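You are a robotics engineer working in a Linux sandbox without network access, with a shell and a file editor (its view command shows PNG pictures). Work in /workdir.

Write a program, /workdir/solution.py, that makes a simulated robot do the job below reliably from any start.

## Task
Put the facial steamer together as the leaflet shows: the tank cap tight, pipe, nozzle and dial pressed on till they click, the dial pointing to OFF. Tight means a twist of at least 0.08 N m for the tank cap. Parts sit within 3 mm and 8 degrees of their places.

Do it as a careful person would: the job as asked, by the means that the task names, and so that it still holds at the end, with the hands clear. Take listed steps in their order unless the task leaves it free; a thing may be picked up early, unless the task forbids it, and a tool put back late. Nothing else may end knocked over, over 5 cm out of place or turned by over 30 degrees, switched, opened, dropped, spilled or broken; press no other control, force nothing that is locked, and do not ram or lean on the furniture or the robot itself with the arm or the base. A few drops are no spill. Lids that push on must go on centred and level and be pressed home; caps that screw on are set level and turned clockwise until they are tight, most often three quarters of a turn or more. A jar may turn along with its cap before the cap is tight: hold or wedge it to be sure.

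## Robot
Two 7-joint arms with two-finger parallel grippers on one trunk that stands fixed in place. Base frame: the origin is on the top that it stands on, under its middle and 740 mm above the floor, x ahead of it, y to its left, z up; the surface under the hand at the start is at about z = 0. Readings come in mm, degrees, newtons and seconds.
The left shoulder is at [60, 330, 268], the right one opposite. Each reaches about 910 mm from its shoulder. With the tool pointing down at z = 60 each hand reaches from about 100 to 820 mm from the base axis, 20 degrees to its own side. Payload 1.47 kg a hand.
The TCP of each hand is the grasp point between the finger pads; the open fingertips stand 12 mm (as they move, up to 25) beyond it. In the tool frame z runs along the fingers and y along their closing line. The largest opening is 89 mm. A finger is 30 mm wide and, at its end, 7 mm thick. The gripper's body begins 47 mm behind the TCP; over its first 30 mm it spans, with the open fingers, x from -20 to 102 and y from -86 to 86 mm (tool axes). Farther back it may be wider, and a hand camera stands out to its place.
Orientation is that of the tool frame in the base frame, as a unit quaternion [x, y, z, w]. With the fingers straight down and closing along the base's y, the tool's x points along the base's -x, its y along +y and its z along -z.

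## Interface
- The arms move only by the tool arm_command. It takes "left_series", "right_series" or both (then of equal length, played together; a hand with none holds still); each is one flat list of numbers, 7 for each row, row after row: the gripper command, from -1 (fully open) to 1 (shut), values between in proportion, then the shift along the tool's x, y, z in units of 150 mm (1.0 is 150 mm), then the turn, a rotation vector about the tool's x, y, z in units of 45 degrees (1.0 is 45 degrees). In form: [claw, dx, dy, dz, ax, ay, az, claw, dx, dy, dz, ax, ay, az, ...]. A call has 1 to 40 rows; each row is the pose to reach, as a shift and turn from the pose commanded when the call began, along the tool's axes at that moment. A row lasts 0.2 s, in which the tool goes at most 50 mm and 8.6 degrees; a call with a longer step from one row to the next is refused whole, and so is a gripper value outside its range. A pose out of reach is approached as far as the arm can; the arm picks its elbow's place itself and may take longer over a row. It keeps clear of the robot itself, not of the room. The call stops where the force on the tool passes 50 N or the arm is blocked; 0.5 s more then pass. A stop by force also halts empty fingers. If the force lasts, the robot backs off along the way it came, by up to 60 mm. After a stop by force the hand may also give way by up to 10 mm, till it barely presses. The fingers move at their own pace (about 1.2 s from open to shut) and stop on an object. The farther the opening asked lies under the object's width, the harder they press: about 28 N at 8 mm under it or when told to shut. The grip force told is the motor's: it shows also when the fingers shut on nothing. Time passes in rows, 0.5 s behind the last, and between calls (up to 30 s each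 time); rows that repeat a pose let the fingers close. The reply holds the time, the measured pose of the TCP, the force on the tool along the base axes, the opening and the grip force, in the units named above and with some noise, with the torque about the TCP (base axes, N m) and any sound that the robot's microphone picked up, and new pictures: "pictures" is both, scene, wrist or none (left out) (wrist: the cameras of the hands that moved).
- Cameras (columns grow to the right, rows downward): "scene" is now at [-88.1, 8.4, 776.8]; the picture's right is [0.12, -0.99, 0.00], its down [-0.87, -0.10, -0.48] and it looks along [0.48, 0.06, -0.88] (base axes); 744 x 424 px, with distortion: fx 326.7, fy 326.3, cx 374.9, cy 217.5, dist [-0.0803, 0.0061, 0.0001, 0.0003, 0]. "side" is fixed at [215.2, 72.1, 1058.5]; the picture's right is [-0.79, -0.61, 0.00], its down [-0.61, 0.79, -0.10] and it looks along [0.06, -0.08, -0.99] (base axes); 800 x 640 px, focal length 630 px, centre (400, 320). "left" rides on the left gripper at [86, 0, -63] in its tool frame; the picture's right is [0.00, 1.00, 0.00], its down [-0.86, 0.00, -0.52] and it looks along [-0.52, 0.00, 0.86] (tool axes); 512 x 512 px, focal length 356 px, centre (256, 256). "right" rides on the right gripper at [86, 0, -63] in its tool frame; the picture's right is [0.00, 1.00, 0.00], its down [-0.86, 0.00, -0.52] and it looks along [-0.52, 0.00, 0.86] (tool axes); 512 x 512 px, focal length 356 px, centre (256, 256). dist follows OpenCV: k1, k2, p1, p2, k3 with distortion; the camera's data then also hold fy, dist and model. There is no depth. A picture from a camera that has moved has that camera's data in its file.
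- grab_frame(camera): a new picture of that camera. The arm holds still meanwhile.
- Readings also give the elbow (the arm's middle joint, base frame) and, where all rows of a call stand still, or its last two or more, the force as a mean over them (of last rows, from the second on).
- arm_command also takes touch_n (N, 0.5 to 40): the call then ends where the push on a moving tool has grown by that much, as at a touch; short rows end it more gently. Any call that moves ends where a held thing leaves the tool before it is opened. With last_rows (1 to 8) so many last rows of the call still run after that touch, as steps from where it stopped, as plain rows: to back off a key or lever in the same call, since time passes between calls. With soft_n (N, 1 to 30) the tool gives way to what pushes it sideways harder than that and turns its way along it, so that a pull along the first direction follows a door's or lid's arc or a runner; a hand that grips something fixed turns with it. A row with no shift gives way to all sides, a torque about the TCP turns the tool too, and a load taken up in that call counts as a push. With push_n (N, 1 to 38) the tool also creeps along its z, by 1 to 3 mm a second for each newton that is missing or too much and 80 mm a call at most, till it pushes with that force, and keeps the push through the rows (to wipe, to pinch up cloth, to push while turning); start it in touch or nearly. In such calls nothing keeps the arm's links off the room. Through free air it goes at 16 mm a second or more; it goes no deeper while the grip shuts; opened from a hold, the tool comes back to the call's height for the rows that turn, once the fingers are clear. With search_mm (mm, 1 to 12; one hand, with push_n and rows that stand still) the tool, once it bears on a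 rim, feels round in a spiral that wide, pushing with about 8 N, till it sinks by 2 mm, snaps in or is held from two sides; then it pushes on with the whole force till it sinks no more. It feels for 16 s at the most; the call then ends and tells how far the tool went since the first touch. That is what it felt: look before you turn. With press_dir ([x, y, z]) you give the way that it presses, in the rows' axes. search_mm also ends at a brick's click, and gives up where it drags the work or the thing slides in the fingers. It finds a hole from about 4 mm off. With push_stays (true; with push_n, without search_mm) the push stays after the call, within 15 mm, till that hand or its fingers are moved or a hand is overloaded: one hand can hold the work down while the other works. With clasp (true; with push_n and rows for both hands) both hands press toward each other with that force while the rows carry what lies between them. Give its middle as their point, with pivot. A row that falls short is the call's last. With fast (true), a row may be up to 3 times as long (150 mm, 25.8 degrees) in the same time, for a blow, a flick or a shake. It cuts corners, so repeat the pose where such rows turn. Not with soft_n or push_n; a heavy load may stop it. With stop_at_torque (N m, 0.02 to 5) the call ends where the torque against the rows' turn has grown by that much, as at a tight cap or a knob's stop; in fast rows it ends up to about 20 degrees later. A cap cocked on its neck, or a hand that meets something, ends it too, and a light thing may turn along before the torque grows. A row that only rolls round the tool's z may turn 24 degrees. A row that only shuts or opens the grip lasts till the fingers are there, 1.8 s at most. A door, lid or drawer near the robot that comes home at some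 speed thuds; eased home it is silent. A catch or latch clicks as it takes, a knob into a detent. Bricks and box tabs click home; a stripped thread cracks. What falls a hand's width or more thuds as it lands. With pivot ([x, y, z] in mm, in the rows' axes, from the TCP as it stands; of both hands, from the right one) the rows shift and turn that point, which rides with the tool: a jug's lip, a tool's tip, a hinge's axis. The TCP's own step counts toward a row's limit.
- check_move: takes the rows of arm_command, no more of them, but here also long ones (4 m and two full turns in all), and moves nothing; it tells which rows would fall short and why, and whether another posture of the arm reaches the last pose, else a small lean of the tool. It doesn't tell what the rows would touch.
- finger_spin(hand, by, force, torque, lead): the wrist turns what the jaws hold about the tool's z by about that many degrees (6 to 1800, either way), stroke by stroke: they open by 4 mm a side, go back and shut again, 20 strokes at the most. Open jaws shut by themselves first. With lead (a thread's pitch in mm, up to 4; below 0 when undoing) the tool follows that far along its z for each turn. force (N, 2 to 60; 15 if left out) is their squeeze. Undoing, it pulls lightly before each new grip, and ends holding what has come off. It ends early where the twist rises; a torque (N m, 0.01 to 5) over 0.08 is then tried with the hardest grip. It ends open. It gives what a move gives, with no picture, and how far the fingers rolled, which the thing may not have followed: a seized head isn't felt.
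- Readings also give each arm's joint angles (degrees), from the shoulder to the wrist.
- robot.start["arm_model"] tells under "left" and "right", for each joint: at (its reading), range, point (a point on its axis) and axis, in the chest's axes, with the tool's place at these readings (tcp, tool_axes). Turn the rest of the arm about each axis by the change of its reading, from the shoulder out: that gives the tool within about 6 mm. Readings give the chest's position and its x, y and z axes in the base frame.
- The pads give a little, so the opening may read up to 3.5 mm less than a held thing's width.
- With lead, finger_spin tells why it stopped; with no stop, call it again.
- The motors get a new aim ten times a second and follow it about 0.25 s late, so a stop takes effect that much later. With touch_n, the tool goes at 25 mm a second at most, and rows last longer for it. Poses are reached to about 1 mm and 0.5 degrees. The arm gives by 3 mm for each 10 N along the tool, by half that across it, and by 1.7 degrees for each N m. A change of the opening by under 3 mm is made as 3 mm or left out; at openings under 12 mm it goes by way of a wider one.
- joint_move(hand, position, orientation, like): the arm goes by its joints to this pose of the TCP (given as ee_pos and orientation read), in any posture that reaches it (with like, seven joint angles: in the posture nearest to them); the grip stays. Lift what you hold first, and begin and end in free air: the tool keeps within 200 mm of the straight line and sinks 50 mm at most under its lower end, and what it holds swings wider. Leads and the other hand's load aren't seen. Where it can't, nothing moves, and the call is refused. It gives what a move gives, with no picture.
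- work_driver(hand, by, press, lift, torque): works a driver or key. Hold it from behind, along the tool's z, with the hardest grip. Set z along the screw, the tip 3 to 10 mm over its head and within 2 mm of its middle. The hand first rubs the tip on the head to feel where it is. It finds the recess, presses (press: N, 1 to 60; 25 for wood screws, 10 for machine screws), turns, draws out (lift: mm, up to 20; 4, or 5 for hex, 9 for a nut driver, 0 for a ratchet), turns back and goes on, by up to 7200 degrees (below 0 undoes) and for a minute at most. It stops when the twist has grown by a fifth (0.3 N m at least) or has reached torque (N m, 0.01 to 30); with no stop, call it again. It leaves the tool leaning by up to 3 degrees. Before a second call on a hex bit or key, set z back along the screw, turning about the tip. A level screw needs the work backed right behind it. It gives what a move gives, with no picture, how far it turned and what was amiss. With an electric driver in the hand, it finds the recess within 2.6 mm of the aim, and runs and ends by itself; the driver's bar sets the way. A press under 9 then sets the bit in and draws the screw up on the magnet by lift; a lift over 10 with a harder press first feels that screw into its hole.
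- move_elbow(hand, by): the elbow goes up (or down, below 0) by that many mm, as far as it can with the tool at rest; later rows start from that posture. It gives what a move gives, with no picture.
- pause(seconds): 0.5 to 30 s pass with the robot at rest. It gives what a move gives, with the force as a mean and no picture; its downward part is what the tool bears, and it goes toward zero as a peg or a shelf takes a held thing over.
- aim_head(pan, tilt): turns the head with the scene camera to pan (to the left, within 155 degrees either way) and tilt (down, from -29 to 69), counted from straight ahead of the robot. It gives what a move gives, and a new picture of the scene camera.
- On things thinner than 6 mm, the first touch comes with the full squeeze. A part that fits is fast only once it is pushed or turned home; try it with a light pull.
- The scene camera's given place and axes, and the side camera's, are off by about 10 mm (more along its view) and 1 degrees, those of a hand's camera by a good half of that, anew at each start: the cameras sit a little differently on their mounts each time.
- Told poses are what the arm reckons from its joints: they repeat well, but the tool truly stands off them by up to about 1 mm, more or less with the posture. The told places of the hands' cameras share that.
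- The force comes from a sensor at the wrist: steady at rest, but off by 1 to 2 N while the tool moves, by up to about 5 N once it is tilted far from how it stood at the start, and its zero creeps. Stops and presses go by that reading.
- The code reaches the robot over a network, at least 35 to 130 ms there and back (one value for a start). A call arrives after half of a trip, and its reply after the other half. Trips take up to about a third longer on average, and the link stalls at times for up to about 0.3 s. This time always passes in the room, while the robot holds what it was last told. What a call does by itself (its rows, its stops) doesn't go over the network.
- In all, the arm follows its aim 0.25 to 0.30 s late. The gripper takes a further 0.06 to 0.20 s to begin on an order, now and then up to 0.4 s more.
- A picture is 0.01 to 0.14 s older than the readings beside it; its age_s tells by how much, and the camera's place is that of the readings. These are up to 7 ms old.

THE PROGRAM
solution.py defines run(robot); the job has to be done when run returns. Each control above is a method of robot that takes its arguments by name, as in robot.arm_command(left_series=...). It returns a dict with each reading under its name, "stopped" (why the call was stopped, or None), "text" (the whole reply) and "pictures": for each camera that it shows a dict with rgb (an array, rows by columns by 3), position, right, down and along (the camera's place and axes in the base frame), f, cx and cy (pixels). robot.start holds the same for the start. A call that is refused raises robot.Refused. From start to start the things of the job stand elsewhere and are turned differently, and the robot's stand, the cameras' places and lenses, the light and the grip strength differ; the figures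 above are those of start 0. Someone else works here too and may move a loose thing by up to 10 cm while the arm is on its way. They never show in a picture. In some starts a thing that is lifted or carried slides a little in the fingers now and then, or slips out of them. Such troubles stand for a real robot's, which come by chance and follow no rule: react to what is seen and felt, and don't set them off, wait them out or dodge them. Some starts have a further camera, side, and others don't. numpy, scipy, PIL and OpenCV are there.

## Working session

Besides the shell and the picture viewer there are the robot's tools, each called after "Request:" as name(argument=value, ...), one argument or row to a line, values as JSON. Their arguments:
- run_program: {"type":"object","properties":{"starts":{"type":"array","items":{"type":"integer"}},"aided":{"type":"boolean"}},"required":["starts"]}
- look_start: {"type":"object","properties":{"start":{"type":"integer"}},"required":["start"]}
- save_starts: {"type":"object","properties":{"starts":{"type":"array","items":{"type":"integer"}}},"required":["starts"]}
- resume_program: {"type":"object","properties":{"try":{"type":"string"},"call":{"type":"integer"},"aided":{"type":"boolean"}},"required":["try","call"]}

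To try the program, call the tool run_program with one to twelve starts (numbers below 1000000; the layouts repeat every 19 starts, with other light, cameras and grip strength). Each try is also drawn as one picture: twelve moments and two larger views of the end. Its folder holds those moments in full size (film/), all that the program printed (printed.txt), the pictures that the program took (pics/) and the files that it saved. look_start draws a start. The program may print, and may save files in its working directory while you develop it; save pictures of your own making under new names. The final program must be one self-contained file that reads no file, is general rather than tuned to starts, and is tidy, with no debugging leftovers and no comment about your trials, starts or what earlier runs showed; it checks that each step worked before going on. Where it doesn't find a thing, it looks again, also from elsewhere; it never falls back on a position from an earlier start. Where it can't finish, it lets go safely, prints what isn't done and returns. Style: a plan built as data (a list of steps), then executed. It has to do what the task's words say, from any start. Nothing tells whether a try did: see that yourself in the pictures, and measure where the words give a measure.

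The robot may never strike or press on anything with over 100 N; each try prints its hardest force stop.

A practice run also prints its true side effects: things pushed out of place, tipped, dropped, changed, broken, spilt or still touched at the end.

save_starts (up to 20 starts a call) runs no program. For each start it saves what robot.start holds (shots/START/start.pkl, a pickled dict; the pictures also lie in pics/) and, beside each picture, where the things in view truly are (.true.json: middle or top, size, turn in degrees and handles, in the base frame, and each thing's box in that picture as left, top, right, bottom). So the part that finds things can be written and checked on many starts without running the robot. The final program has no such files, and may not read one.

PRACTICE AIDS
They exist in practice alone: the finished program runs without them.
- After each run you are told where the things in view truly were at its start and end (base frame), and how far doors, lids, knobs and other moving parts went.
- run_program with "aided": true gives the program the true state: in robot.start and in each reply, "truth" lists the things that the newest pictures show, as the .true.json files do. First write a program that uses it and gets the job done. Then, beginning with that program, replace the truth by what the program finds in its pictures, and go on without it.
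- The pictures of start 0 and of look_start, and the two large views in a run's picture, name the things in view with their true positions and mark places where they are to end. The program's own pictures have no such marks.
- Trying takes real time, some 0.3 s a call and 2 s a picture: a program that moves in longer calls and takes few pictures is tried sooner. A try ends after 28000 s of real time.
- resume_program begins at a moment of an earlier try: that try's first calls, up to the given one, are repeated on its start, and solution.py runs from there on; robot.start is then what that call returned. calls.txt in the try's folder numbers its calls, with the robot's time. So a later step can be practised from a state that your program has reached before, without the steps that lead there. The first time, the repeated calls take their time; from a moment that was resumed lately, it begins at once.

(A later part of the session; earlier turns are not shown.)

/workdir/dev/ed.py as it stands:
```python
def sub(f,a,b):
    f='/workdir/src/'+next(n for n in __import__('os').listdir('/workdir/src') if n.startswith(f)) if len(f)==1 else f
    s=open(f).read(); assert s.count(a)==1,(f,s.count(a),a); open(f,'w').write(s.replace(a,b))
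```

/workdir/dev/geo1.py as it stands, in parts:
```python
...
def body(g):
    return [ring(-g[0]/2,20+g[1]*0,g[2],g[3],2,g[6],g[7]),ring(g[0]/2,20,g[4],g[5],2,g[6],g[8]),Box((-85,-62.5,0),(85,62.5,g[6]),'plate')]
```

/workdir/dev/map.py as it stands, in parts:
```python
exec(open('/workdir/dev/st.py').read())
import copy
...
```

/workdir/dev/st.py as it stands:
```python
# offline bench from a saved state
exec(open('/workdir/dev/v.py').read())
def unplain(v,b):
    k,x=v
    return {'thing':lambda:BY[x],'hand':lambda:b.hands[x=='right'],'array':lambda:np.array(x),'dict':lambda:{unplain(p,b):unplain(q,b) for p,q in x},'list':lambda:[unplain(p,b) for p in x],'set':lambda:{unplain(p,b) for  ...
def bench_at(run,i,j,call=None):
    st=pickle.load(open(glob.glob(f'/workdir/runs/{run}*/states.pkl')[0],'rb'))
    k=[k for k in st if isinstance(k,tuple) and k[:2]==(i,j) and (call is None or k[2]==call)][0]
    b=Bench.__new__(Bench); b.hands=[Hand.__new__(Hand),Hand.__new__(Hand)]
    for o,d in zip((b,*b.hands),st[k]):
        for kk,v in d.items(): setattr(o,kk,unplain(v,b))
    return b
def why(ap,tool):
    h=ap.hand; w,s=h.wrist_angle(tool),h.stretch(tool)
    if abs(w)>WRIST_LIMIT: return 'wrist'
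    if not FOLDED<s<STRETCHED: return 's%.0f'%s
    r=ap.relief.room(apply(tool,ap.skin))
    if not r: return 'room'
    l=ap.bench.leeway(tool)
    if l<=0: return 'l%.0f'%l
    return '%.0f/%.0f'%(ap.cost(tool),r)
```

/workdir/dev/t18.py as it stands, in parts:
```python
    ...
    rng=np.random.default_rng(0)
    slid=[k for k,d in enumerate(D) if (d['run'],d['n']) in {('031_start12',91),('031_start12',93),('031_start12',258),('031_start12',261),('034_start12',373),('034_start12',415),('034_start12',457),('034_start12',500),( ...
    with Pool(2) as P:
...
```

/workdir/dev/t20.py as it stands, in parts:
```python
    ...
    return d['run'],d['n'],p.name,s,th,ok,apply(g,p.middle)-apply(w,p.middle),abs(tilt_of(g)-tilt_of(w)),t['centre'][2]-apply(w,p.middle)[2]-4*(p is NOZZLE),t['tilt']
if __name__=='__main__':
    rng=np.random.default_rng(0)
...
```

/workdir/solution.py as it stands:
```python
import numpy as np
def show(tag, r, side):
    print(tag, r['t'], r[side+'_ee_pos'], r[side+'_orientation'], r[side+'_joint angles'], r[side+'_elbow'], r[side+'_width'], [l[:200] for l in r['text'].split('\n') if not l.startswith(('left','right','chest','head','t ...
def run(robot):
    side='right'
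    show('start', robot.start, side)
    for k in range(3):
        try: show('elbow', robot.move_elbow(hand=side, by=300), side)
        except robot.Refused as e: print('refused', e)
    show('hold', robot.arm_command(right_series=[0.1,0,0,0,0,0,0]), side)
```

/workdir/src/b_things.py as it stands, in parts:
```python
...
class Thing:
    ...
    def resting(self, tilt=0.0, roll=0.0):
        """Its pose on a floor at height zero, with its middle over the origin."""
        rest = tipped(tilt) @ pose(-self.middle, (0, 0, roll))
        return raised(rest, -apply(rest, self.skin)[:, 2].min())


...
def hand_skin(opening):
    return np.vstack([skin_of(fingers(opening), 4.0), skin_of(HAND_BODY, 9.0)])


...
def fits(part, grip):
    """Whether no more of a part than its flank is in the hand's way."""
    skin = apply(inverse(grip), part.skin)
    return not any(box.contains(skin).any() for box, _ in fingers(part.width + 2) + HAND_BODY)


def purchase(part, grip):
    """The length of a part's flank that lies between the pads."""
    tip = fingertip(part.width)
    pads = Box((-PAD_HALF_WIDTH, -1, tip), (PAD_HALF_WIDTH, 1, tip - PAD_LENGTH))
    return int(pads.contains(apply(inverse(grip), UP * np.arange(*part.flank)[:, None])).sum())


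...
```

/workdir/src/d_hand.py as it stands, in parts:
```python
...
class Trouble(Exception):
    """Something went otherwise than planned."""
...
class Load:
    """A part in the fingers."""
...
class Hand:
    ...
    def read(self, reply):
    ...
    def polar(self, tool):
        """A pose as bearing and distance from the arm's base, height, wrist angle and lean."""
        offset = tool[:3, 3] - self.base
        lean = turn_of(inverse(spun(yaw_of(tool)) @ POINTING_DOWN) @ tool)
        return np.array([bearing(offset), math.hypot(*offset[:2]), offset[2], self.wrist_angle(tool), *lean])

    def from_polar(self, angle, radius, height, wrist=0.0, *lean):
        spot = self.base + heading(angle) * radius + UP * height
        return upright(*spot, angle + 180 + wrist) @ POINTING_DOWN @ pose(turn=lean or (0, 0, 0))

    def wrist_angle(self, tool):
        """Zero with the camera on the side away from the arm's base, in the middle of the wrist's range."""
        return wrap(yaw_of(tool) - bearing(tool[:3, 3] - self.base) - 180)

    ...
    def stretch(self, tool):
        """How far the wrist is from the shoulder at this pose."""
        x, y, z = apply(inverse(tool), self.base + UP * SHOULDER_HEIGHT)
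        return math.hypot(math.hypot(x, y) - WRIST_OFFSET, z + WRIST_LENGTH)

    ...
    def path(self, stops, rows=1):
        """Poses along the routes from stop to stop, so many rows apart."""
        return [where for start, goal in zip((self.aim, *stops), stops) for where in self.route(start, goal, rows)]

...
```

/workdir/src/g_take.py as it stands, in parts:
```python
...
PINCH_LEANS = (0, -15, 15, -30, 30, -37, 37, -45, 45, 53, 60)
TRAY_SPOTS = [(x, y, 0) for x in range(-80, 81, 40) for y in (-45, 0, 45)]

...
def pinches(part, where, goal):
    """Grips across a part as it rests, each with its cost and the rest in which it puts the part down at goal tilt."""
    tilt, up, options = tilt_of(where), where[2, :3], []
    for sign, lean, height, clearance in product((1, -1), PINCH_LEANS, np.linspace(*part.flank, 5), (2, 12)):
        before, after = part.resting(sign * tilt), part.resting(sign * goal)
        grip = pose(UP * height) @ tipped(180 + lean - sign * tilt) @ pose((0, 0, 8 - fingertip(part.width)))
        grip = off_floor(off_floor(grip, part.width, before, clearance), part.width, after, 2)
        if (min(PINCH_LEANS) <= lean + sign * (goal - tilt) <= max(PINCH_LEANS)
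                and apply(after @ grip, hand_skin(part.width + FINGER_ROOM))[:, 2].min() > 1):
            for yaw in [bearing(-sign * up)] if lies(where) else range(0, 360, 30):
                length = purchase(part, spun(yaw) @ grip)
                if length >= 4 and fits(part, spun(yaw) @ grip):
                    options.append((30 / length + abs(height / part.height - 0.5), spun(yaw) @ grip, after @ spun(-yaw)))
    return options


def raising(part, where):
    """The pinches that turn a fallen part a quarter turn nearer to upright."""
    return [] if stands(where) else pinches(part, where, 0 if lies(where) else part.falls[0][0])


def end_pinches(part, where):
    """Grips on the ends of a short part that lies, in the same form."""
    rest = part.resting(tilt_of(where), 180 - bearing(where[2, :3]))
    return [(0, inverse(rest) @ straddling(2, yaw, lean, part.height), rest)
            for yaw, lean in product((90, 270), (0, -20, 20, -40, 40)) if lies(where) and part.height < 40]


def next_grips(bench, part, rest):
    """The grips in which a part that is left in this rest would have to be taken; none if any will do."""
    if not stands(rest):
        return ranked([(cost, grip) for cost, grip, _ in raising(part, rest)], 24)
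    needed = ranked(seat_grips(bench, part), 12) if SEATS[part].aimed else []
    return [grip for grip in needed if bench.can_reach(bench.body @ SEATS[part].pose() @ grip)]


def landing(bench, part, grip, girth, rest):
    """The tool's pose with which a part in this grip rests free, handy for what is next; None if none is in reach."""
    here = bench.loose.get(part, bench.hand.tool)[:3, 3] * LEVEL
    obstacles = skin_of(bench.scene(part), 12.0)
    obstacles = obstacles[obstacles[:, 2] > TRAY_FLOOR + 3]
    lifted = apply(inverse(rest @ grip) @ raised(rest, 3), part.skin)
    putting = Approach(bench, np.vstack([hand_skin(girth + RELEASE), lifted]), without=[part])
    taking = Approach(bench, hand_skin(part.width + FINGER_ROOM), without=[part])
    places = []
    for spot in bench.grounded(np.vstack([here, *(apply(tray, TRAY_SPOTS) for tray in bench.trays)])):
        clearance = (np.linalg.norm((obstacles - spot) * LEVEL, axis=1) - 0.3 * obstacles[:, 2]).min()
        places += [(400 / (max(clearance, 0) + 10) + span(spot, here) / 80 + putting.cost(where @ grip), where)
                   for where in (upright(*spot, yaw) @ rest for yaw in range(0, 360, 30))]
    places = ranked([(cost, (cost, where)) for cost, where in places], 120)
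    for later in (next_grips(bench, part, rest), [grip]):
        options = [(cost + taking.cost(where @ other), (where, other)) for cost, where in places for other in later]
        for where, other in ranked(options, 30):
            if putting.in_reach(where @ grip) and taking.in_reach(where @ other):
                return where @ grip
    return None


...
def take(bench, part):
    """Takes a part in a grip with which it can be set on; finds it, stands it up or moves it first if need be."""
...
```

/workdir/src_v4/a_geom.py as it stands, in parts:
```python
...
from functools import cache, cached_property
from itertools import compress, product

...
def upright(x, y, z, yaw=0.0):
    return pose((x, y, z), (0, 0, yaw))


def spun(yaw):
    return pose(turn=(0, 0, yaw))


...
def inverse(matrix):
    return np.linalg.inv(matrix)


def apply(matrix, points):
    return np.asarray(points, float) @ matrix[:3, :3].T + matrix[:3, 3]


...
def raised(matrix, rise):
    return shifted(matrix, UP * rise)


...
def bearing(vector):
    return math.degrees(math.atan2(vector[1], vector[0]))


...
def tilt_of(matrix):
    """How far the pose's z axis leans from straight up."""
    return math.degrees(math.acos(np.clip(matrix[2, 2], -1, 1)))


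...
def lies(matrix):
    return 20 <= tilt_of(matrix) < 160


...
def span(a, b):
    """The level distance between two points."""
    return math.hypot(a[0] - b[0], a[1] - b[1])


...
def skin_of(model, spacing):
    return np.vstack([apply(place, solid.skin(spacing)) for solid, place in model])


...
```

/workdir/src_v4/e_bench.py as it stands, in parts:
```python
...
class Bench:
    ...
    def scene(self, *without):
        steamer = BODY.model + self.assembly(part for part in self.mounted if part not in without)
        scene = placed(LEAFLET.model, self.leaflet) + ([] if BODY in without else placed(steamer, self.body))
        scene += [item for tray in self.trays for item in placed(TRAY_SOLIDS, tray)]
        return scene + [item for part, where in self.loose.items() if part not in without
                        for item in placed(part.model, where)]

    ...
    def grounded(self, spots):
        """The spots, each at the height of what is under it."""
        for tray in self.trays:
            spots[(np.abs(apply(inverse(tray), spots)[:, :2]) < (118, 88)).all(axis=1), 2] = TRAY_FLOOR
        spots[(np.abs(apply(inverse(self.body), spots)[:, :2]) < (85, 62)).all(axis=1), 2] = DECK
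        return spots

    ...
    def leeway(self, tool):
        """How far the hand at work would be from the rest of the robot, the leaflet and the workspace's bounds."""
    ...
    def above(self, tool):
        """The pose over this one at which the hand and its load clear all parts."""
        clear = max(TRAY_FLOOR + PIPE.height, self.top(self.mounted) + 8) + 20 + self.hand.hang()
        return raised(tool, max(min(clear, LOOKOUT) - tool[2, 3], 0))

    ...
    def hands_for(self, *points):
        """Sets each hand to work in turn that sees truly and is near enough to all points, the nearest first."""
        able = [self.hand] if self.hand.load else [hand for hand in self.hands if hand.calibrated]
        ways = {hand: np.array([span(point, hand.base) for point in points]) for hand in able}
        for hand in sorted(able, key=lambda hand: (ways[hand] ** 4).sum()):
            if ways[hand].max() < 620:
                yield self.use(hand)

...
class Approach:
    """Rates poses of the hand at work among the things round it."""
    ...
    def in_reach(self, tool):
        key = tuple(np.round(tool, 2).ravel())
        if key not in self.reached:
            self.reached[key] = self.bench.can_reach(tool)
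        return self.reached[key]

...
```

```bash
cd /workdir && cat > /tmp/e4.py <<'EOF'
exec(open('dev/ed.py').read())
sub('a','from itertools import compress, product','from itertools import compress, islice, product')
sub('g','''                length = purchase(part, spun(yaw) @ grip)
                if length >= 4 and fits(part, spun(yaw) @ grip):
                    options.append((30 / length + abs(height / part.height - 0.5), spun(yaw) @ grip, after @ spun(-yaw)))
''','''                pinch = spun(yaw) @ grip
                length = purchase(part, pinch)
                if length >= 4 and fits(part, pinch):
                    options.append((30 / length + abs(height / part.height - 0.5), pinch, after @ spun(-yaw)))
''')
EOF
python /tmp/e4.py; cat > dev/t27.py <<'EOF'
# offline: can fallen parts be recovered?
exec(open('/workdir/dev/st.py').read())
from multiprocessing import Pool
Hand.reaches=lambda h,path: all(FOLDED-10<h.stretch(t)<STRETCHED for t in path)
def _use(b,h):
    if h is not b.hand:
        o=b.hand; aside=400+(b.body[1,3]-o.base[1])*o.outward
        o.tool=o.aim=o.from_polar(math.degrees(math.asin(np.clip(aside/320,.05,.85)))*o.outward,320,LOOKOUT); o.elbow=o.base+(-50,0,550); o.last_joint=0; b.hand=h
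    return h
Bench.use=_use
TR=[]
def pick(b,part,grip,girth,rest):
    h=b.hand; w=b.loose.pop(part); h.tool=h.aim=raised(w@grip,15); h.last_joint=h.wrist_angle(h.tool); h.load=Load(part,inverse(grip),girth,rest)
    TR.append('%s%s %d>%d l%d'%(h.side[0],'E' if girth!=part.width else '',tilt_of(w),tilt_of(rest),180-tilt_of(h.tool))); return True
def put_down(b):
    h=b.hand; L=h.load; g=landing(b,L.part,inverse(L.pose),L.width,L.rest)
    if g is None: raise Trouble('no room')
    b.loose[L.part]=g@L.pose; h.load=None; h.tool=h.aim=h.from_polar(*h.polar(g)[:2],160); h.last_joint=0
def study(*a): return True
RUNS=['035_start26','034_start3','034_start17','035_start10','035_start12']
def one(k):
    rng=np.random.default_rng(k); step=3+k%8; run=RUNS[(k//8)%len(RUNS)]
    b=bench_at(run,step,0); part=PLAN[step].part; b.hand.last_joint=b.hand.wrist_angle(b.hand.tool)
    a=b.loose.pop(part)[:3,3]; z=apply(b.body,SEATS[part].spot); sk=skin_of(b.scene(),4.0)
    from scipy.spatial import cKDTree
    tree=cKDTree(sk[sk[:,2]>4.5])
    while True:
        p=(a+max(rng.uniform(-.5,1),0)*(z-a)+rng.normal(0,55,3))*LEVEL; p=b.grounded(p[None])[0]
        w=upright(*p,rng.uniform(0,360))@part.resting(*part.falls[rng.choice(len(part.falls),p=[.75,.25] if len(part.falls)>1 else [1])])
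        if p[2]<10 and tree.query(apply(w,part.skin))[0].min()>3 and p[0]>110 and all(span(p,h.base)>90 for h in b.hands) and all(span(p,x[:3,3])>q.radius for q,x in b.loose.items()): break
    b.loose[part]=w; TR.clear(); t=time.process_time()
    try: take(b,part); res='ok'
    except Trouble as e: res=str(e)
    return k,run,part.name,res,p[:2].round(),round(tilt_of(w)),round(tree.query(apply(w,part.skin))[0].min()),list(TR),round(time.process_time()-t)
if __name__=='__main__':
    with Pool(2) as P: R=P.map(one,range(int(sys.argv[1]),int(sys.argv[2])),1)
    for r in R:
        if r[3]!='ok' or len(r[7])>3+(r[5]>150): print(r)
    print(sum(r[3]=='ok' for r in R),len(R),'mean picks',np.mean([len(r[7]) for r in R]),'cpu',np.mean([r[8] for r in R]),max(r[8] for r in R))
EOF
time python dev/t27.py 0 80
```

```text
(3, '035_start26', 'pipe', 'the pipe cannot be taken as it is needed', array([ 258., -328.]), 86, 15, ['r 86>86 l0', 'r 86>86 l0', 'r 86>86 l0', 'r 86>86 l0', 'r 86>86 l0', 'r 86>86 l0', 'r 86>86 l0', 'r 86>86 l0'], 11)
(15, '034_start3', 'dial', 'no hand can take the dial', array([361., 232.]), 180, 6, [], 2)
(23, '034_start17', 'dial', 'no hand can take the dial', array([378., 215.]), 90, 25, [], 0)
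(32, '035_start12', 'filter', 'the filter cannot be taken as it is needed', array([179., 128.]), 90, 15, ['r 89>89 l0', 'r 89>89 l0', 'r 89>89 l0', 'r 89>89 l0', 'r 89>89 l0', 'r 89>89 l0', 'r 89>89 l0', 'r 89>89 l0'], 14)
(35, '035_start12', 'pipe', 'no room', array([ 240., -535.]), 180, 11, ['r 179>86 l37', 'r 86>86 l0', 'r 86>86 l0', 'r 86>0 l30'], 15)
(39, '035_start12', 'dial', 'no hand can take the dial', array([350., -37.]), 90, 37, [], 0)
(52, '034_start3', 'basket', 'the basket cannot be taken as it is needed', array([251., -99.]), 180, 45, ['r 180>180 l0', 'r 179>179 l0', 'r 179>179 l0', 'r 179>179 l0', 'r 179>179 l0', 'r 179>179 l0', 'r 179>179 l0', 'r 179>179 l0'], 15)
(53, '034_start3', 'wick', 'no hand can take the wick', array([342.,  47.]), 90, 24, [], 0)
(56, '034_start17', 'filter', 'the filter cannot be taken as it is needed', array([307., 289.]), 90, 14, ['l 89>89 l37', 'l 89>89 l30', 'l 89>89 l36', 'l 89>89 l30', 'l 89>89 l15', 'l 89>89 l15', 'l 89>89 l15', 'l 89>89 l15'], 8)
(63, '034_start17', 'dial', 'no hand can take the dial', array([401.,  93.]), 90, 44, [], 0)
(64, '035_start10', 'filter', 'the filter cannot be taken as it is needed', array([143.,  59.]), 90, 9, ['r 89>89 l0', 'r 89>89 l0', 'r 89>89 l0', 'r 89>89 l0', 'r 89>89 l0', 'r 89>89 l0', 'r 89>89 l0', 'r 89>89 l0'], 14)
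(69, '035_start10', 'wick', 'no hand can take the wick', array([ 230., -349.]), 90, 15, [], 0)
(73, '035_start12', 'tank', 'no hand can take the tank', array([344., -16.]), 90, 20, [], 1)
(76, '035_start12', 'basket', 'no hand can take the basket', array([ 294., -227.]), 75, 27, [], 0)
(78, '035_start12', 'nozzle', 'no hand can take the nozzle', array([ 231., -322.]), 90, 15, [], 0)
(79, '035_start12', 'dial', 'ok', array([257., -73.]), 180, 18, ['r 180>180 l15', 'r 180>89 l30', 'r 89>89 l0', 'r 89>0 l30', 'r 0>0 l22'], 15)
65 80 mean picks 2.6875 cpu 4.6625 20
real	3m23.981s
user	6m13.879s
sys	0m4.212s
```

```bash
cd /workdir && cat > dev/t28.py <<'EOF'
src=open('/workdir/dev/t27.py').read()
exec(src[:src.index("if __name__")].replace("b.loose[part]=w; TR.clear(); t=time.process_time()","b.loose[part]=w; return b,part,w"))
from collections import Counter
for k in map(int,sys.argv[1:]):
    b,part,w=one(k); print(k,part.name,apply(w,part.middle),'axis %.0f'%bearing(w[:,2]),'body',b.body[:2,3],'%.0f'%bearing(b.body[:,0]),'leaflet',b.leaflet[:2,3],'hand',b.hand.side)
    for nm,girth,grips in (('raise',part.width,raising(part,w)),('same',part.width,pinches(part,w,tilt_of(w))),('end',part.height,end_pinches(part,w))):
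        for h in b.hands_for(w[:3,3]):
            ap=Approach(b,hand_skin(girth+FINGER_ROOM),without=[part])
            rs=[why(ap,w@g) for _,g,_ in grips]
            print('  ',nm,h.side,len(grips),dict(Counter(r if r in('room','wrist') else r[0] if r[0] in 'sl' else 'ok' for r in rs)),'reach',sum(ap.in_reach(w@g) for (_,g,_),r in zip(grips,rs) if '/' in r))
EOF
python dev/t28.py 23 39 63 53 52 69 73 76 78 15
```

```text
23 dial [378.4 214.8  12. ] axis -165 body [265.8  65.3] -86 leaflet [567.2  50.9] hand left
   raise left 10 {'room': 10} reach 0
   same left 100 {'room': 75, 'l': 25} reach 0
   end left 10 {'l': 7, 'room': 3} reach 0
39 dial [350.2 -37.   12. ] axis -85 body [ 195.6 -180.8] -103 leaflet [ 478.2 -194.7] hand right
   raise right 10 {'room': 10} reach 0
   same right 100 {'l': 65, 'room': 35} reach 0
   end right 10 {'l': 5, 'room': 5} reach 0
63 dial [400.6  93.   12. ] axis 72 body [265.8  65.3] -86 leaflet [567.2  50.9] hand left
   raise left 10 {'room': 10} reach 0
   raise right 10 {'s': 5, 'room': 5} reach 0
   same left 100 {'l': 49, 'room': 51} reach 0
   same right 100 {'l': 49, 'room': 36, 's': 15} reach 0
   end left 10 {'room': 9, 'l': 1} reach 0
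   end right 10 {'room': 9, 'l': 1} reach 0
53 wick [342.1  47.3   5.8] axis 105 body [246.1  82.1] -92 leaflet [529.8 -27.4] hand right
   raise left 21 {'room': 21} reach 0
   raise right 21 {'room': 21} reach 0
   same left 82 {'room': 82} reach 0
   same right 82 {'room': 82} reach 0
   end left 10 {'room': 10} reach 0
   end right 10 {'room': 10} reach 0
52 basket [250.8 -98.7  14. ] axis -162 body [246.2  82.2] -92 leaflet [529.8 -27.4] hand right
   raise right 0 {} reach 0
   raise left 0 {} reach 0
   same right 720 {'ok': 420, 'wrist': 60, 'room': 160, 'l': 80} reach 380
   same left 720 {'ok': 380, 'wrist': 60, 'room': 150, 'l': 120, 's': 10} reach 200
   end right 0 {} reach 0
   end left 0 {} reach 0
69 wick [ 229.6 -349.1    5.8] axis -35 body [ 250.9 -239.6] -108 leaflet [ 493.  -338.3] hand right
   raise right 21 {'room': 21} reach 0
   same right 82 {'s': 44, 'room': 38} reach 0
   end right 10 {'s': 6, 'room': 4} reach 0
73 tank [344.3 -16.4  26. ] axis 82 body [ 195.2 -180.5] -103 leaflet [ 478.2 -194.7] hand right
   raise right 48 {'l': 34, 'room': 14} reach 0
   same right 190 {'l': 176, 'room': 14} reach 0
   end right 0 {} reach 0
76 basket [ 293.8 -227.3   12.9] axis 28 body [ 195.7 -180.9] -103 leaflet [ 478.2 -194.7] hand right
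   raise right 61 {'wrist': 32, 'room': 29} reach 0
   same right 158 {'wrist': 79, 'l': 10, 'room': 37, 's': 32} reach 0
   end right 10 {'room': 8, 'l': 2} reach 0
78 nozzle [ 230.6 -321.5   20. ] axis -170 body [ 195.3 -181. ] -103 leaflet [ 478.2 -194.7] hand right
   raise right 19 {'s': 4, 'wrist': 15} reach 0
   same right 119 {'room': 20, 's': 29, 'l': 6, 'wrist': 64} reach 0
   end right 0 {} reach 0
15 dial [360.6 232.1   8.5] axis 168 body [246.5  82.3] -92 leaflet [529.8 -27.4] hand left
   raise left 240 {'room': 200, 'l': 20, 'wrist': 20} reach 0
   same left 1440 {'room': 1250, 'wrist': 120, 'l': 70} reach 0
   end left 0 {} reach 0
```

```bash
cd /workdir && cat > /tmp/e5.py <<'EOF'
exec(open('dev/ed.py').read())
sub('g','''TRAY_SPOTS = [(x, y, 0) for x in range(-80, 81, 40) for y in (-45, 0, 45)]''',
'''SPOTS = [(x, y, 0) for x in range(-130, 71, 40) for y in range(-360, 361, 40)]  # to put a part on; from the body''')
sub('g','''pinches(part, where, 0 if lies(where) else part.falls[0][0])''','''pinches(part, where, 0 if lies(where) else 90)''')
sub('g','''    places = []
    for spot in bench.grounded(np.vstack([here, *(apply(tray, TRAY_SPOTS) for tray in bench.trays)])):
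        clearance = (np.linalg.norm((obstacles - spot) * LEVEL, axis=1) - 0.3 * obstacles[:, 2]).min()
        places += [(400 / (max(clearance, 0) + 10) + span(spot, here) / 80 + putting.cost(where @ grip), where)
                   for where in (upright(*spot, yaw) @ rest for yaw in range(0, 360, 30))]
    places = ranked([(cost, (cost, where)) for cost, where in places], 120)
    for later in (next_grips(bench, part, rest), [grip]):
        options = [(cost + taking.cost(where @ other), (where, other)) for cost, where in places for other in later]
''','''    places = []
    for spot in bench.grounded(np.vstack([here, bench.body[:3, 3] * LEVEL + SPOTS])):
        clearance = (np.linalg.norm((obstacles - spot) * LEVEL, axis=1) - 0.3 * obstacles[:, 2]).min()
        for yaw in range(0, 360, 30) if clearance > part.radius else ():
            where = upright(*spot, yaw) @ rest
            cost = 400 / (clearance + 10) + span(spot, here) / 80 + putting.cost(where @ grip)
            places.append((cost, (cost, where)))
    for later in (next_grips(bench, part, rest), [grip]):
        options = [(cost + taking.cost(where @ other), (where, other))
                   for cost, where in ranked(places, 200) for other in later]
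''')
sub('g','''raising(part, rest)], 24)''','''raising(part, rest)], 16)''')
EOF
python /tmp/e5.py; awk 'length>120' src/*.py; python - <<'EOF'
exec(open('/workdir/dev/v.py').read())
for p in PARTS:
    for f in p.falls:
        w=p.resting(*f); R=raising(p,w)
        print(p.name,f,len(R),sorted({round(180-tilt_of(w@g))*(1 if (w@g)[2,0]>0 else -1) for _,g,_ in R}),'top16',sorted({round(180-tilt_of(w@g))*(1 if (w@g)[2,0]>0 else -1) for g in ranked([(c,g) for c,g,_ in R],16)}),'purchase',max([purchase(p,g) for _,g,_ in R],default=0))
EOF
time python dev/t27.py 0 80
```

```text
tank (90, 0) 48 [-45, -37, -30, 45, 53, 60] top16 [-45, -37, -30, 45, 53, 60] purchase 35
nozzle (90, 10) 19 [-45, -37, -30, 53, 60] top16 [-45, -37, -30, 53, 60] purchase 34
nozzle (90, 170) 19 [-45, -37, -30, 53, 60] top16 [-45, -37, -30, 53, 60] purchase 34
pipe (86.5, 0) 30 [-45, -37, -30, 45, 53, 60] top16 [-45, -37, -30, 45, 53, 60] purchase 34
pipe (180, 0) 480 [-45, -37, -30, 53, 60] top16 [-37] purchase 35
basket (75, 0) 61 [-45, -37, -30, -15, 30, 37, 45, 53, 60] top16 [-45, -37, -30, -15, 37, 45, 53, 60] purchase 10
basket (180, 0) 60 [60] top16 [60] purchase 4
dial (90, 0) 10 [-30, 60] top16 [-30, 60] purchase 5
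dial (180, 0) 240 [-37, -30, 53, 60] top16 [60] purchase 6
wick (90, 0) 21 [-45, -37, -30, 45, 53, 60] top16 [-45, -37, -30, 53, 60] purchase 9
filter (90, 0) 20 [-45, -37, -30, 53, 60] top16 [-45, -37, -30, 53, 60] purchase 14
cap (90, 0) 25 [-45, -37, -30, 53, 60] top16 [-45, -37, -30, 53, 60] purchase 13
cap (180, 0) 360 [-45, -37, -30, 53, 60] top16 [60] purchase 14
(15, '034_start3', 'dial', 'no hand can take the dial', array([361., 232.]), 180, 6, [], 1)
(23, '034_start17', 'dial', 'no hand can take the dial', array([378., 215.]), 90, 25, [], 0)
(32, '035_start12', 'filter', 'no room', array([179., 128.]), 90, 15, ['r 89>89 l0', 'r 89>89 l0', 'r 89>0 l52'], 6)
(39, '035_start12', 'dial', 'no hand can take the dial', array([350., -37.]), 90, 37, [], 0)
(53, '034_start3', 'wick', 'no hand can take the wick', array([342.,  47.]), 90, 24, [], 1)
(56, '034_start17', 'filter', 'ok', array([307., 289.]), 90, 14, ['l 89>89 l37', 'l 89>89 l15', 'l 89>0 l30', 'l 0>0 l0'], 7)
(63, '034_start17', 'dial', 'no hand can take the dial', array([401.,  93.]), 90, 44, [], 0)
(69, '035_start10', 'wick', 'no hand can take the wick', array([ 230., -349.]), 90, 15, [], 0)
(72, '035_start12', 'filter', 'no room', array([230., -63.]), 90, 5, ['r 89>89 l0', 'r 89>0 l30'], 4)
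(73, '035_start12', 'tank', 'no hand can take the tank', array([344., -16.]), 90, 20, [], 1)
(76, '035_start12', 'basket', 'no hand can take the basket', array([ 294., -227.]), 75, 27, [], 0)
(78, '035_start12', 'nozzle', 'no hand can take the nozzle', array([ 231., -322.]), 90, 15, [], 0)
69 80 mean picks 2.3375 cpu 4.775 17
real	3m39.207s
user	6m22.030s
sys	0m3.886s
```

```bash
cd /workdir && cat > dev/t29.py <<'EOF'
src=open('/workdir/dev/t27.py').read()
exec(src[:src.index("if __name__")])
_cr=Bench.can_reach; LOG=[]
def cr(b,goal):
    h=b.hand; stops=b.above(h.tool),b.above(goal),goal; P=h.path(stops); ok=_cr(b,goal)
    if h.load and not ok: LOG.append((goal[:3,3].round(),'lee now %.0f'%b.leeway(h.tool),np.array([b.leeway(t) for t in P]).round()[::2].astype(int).tolist(),'stretch',np.array([h.stretch(t) for t in P]).min().round()))
    return ok
Bench.can_reach=cr
for k in map(int,sys.argv[1:]):
    LOG.clear(); print(one(k)); print(len(LOG))
    for l in LOG[:3]+LOG[-2:]: print('  ',*l)
EOF
python dev/t29.py 32 72
```

```text
(32, '035_start12', 'filter', 'no room', array([179., 128.]), 90, 15, ['r 89>89 l0', 'r 89>89 l0', 'r 89>0 l52'], 7)
42
   [ 78. 139.  27.] lee now 55 [55, 55, 44, 17, -2, -9, -12, -15, -4, 15, 20, 19, 18, 20, 22] stretch 394.0
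   [  53. -141.   32.] lee now 55 [55, 55, 0, -40, -27, 33, 33, 13] stretch 157.0
   [ 54. 146.  27.] lee now 55 [55, 55, 27, 5, -3, -2] stretch 398.0
   [236.  41.  35.] lee now 0 [0, -4, -9, 14, 33, 48, 45, 39, 35, 35, 39, 37, 44, 59, 81, 73, 71, 79, 96, 106, 105, 100, 95, 94, 98, 87, 57] stretch 274.0
   [ 167. -341.   31.] lee now 0 [0, -4, -15, 29, 79, 89, 104, 121, 115, 106, 95, 89, 88, 90, 93, 101, 90, 84, 70, 52, 34, 26, 26] stretch 195.0
(72, '035_start12', 'filter', 'no room', array([230., -63.]), 90, 5, ['r 89>89 l0', 'r 89>0 l30'], 4)
35
   [  53. -141.   32.] lee now 78 [79, 108, 91, 79, 43, 1, -19, -31, -13, 25, 33, 24] stretch 157.0
   [  53. -541.   32.] lee now 78 [79, 108, 108, 74, 37, 10, -5, -11, -13, -4, 37, 58, 75, 99, 129, 121, 111, 103, 95, 88, 88, 88] stretch 175.0
   [ 53. 139.  32.] lee now 78 [79, 108, 94, 79, 66, 55, 38, 0, 6, 14, 23, 23] stretch 241.0
   [  54. -561.   30.] lee now 18 [21, 45, 70, 98, 75, 30, -5, -29, -35, -34, -34, -27, -4, 32, 71, 103, 126, 150, 123, 106, 99, 99, 99] stretch 215.0
   [  77. -481.   30.] lee now 18 [21, 45, 67, 87, 117, 91, 56, 28, 9, -2, -3, 6, 18, 32, 42, 54, 54, 85, 101, 85, 69, 61, 61] stretch 318.0
```

```bash
cd /workdir && wc -l src/*.py && cat dev/build.py
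```

```text
  278 src/a_geom.py
  212 src/b_things.py
  320 src/c_vision.py
  236 src/d_hand.py
  167 src/e_bench.py
  282 src/f_find.py
  284 src/g_take.py
  247 src/h_mount.py
   82 src/i_plan.py
 2108 total
"""build.py final | [until=N] [resume=RUN:step.action[:call]] [hook=file]"""
import sys,glob,pickle,ast
src=''.join(open(f).read() for f in sorted(glob.glob('/workdir/src/*.py')))
o=dict(a.split('=') for a in sys.argv[1:] if '=' in a)
if 'final' not in sys.argv:
    res=None
    if 'resume' in o:
        run,ij,*c=o['resume'].split(':'); i,j=map(int,ij.split('.'))
        st=pickle.load(open(glob.glob(f'/workdir/runs/{run}*/states.pkl')[0],'rb'))
        k=[k for k in st if k[:2]==(i,j) and (not c or k[2]==int(c[0]))][0]; res=(k[2],i,j,st[k]); print('resume at call',k[2])
    src+='\n_RESUME=%r\n_UNTIL=%d\n_PAD=%d\n_HOOK=None\n'%(res,int(o.get('until',99)),int(o.get('pad',0)))+open('/workdir/dev/wrap.py').read()
    if 'hook' in o: src+=open(o['hook']).read()
ast.parse(src); open('/workdir/solution.py','w').write(src)
print(len(src.splitlines()),'lines')
```

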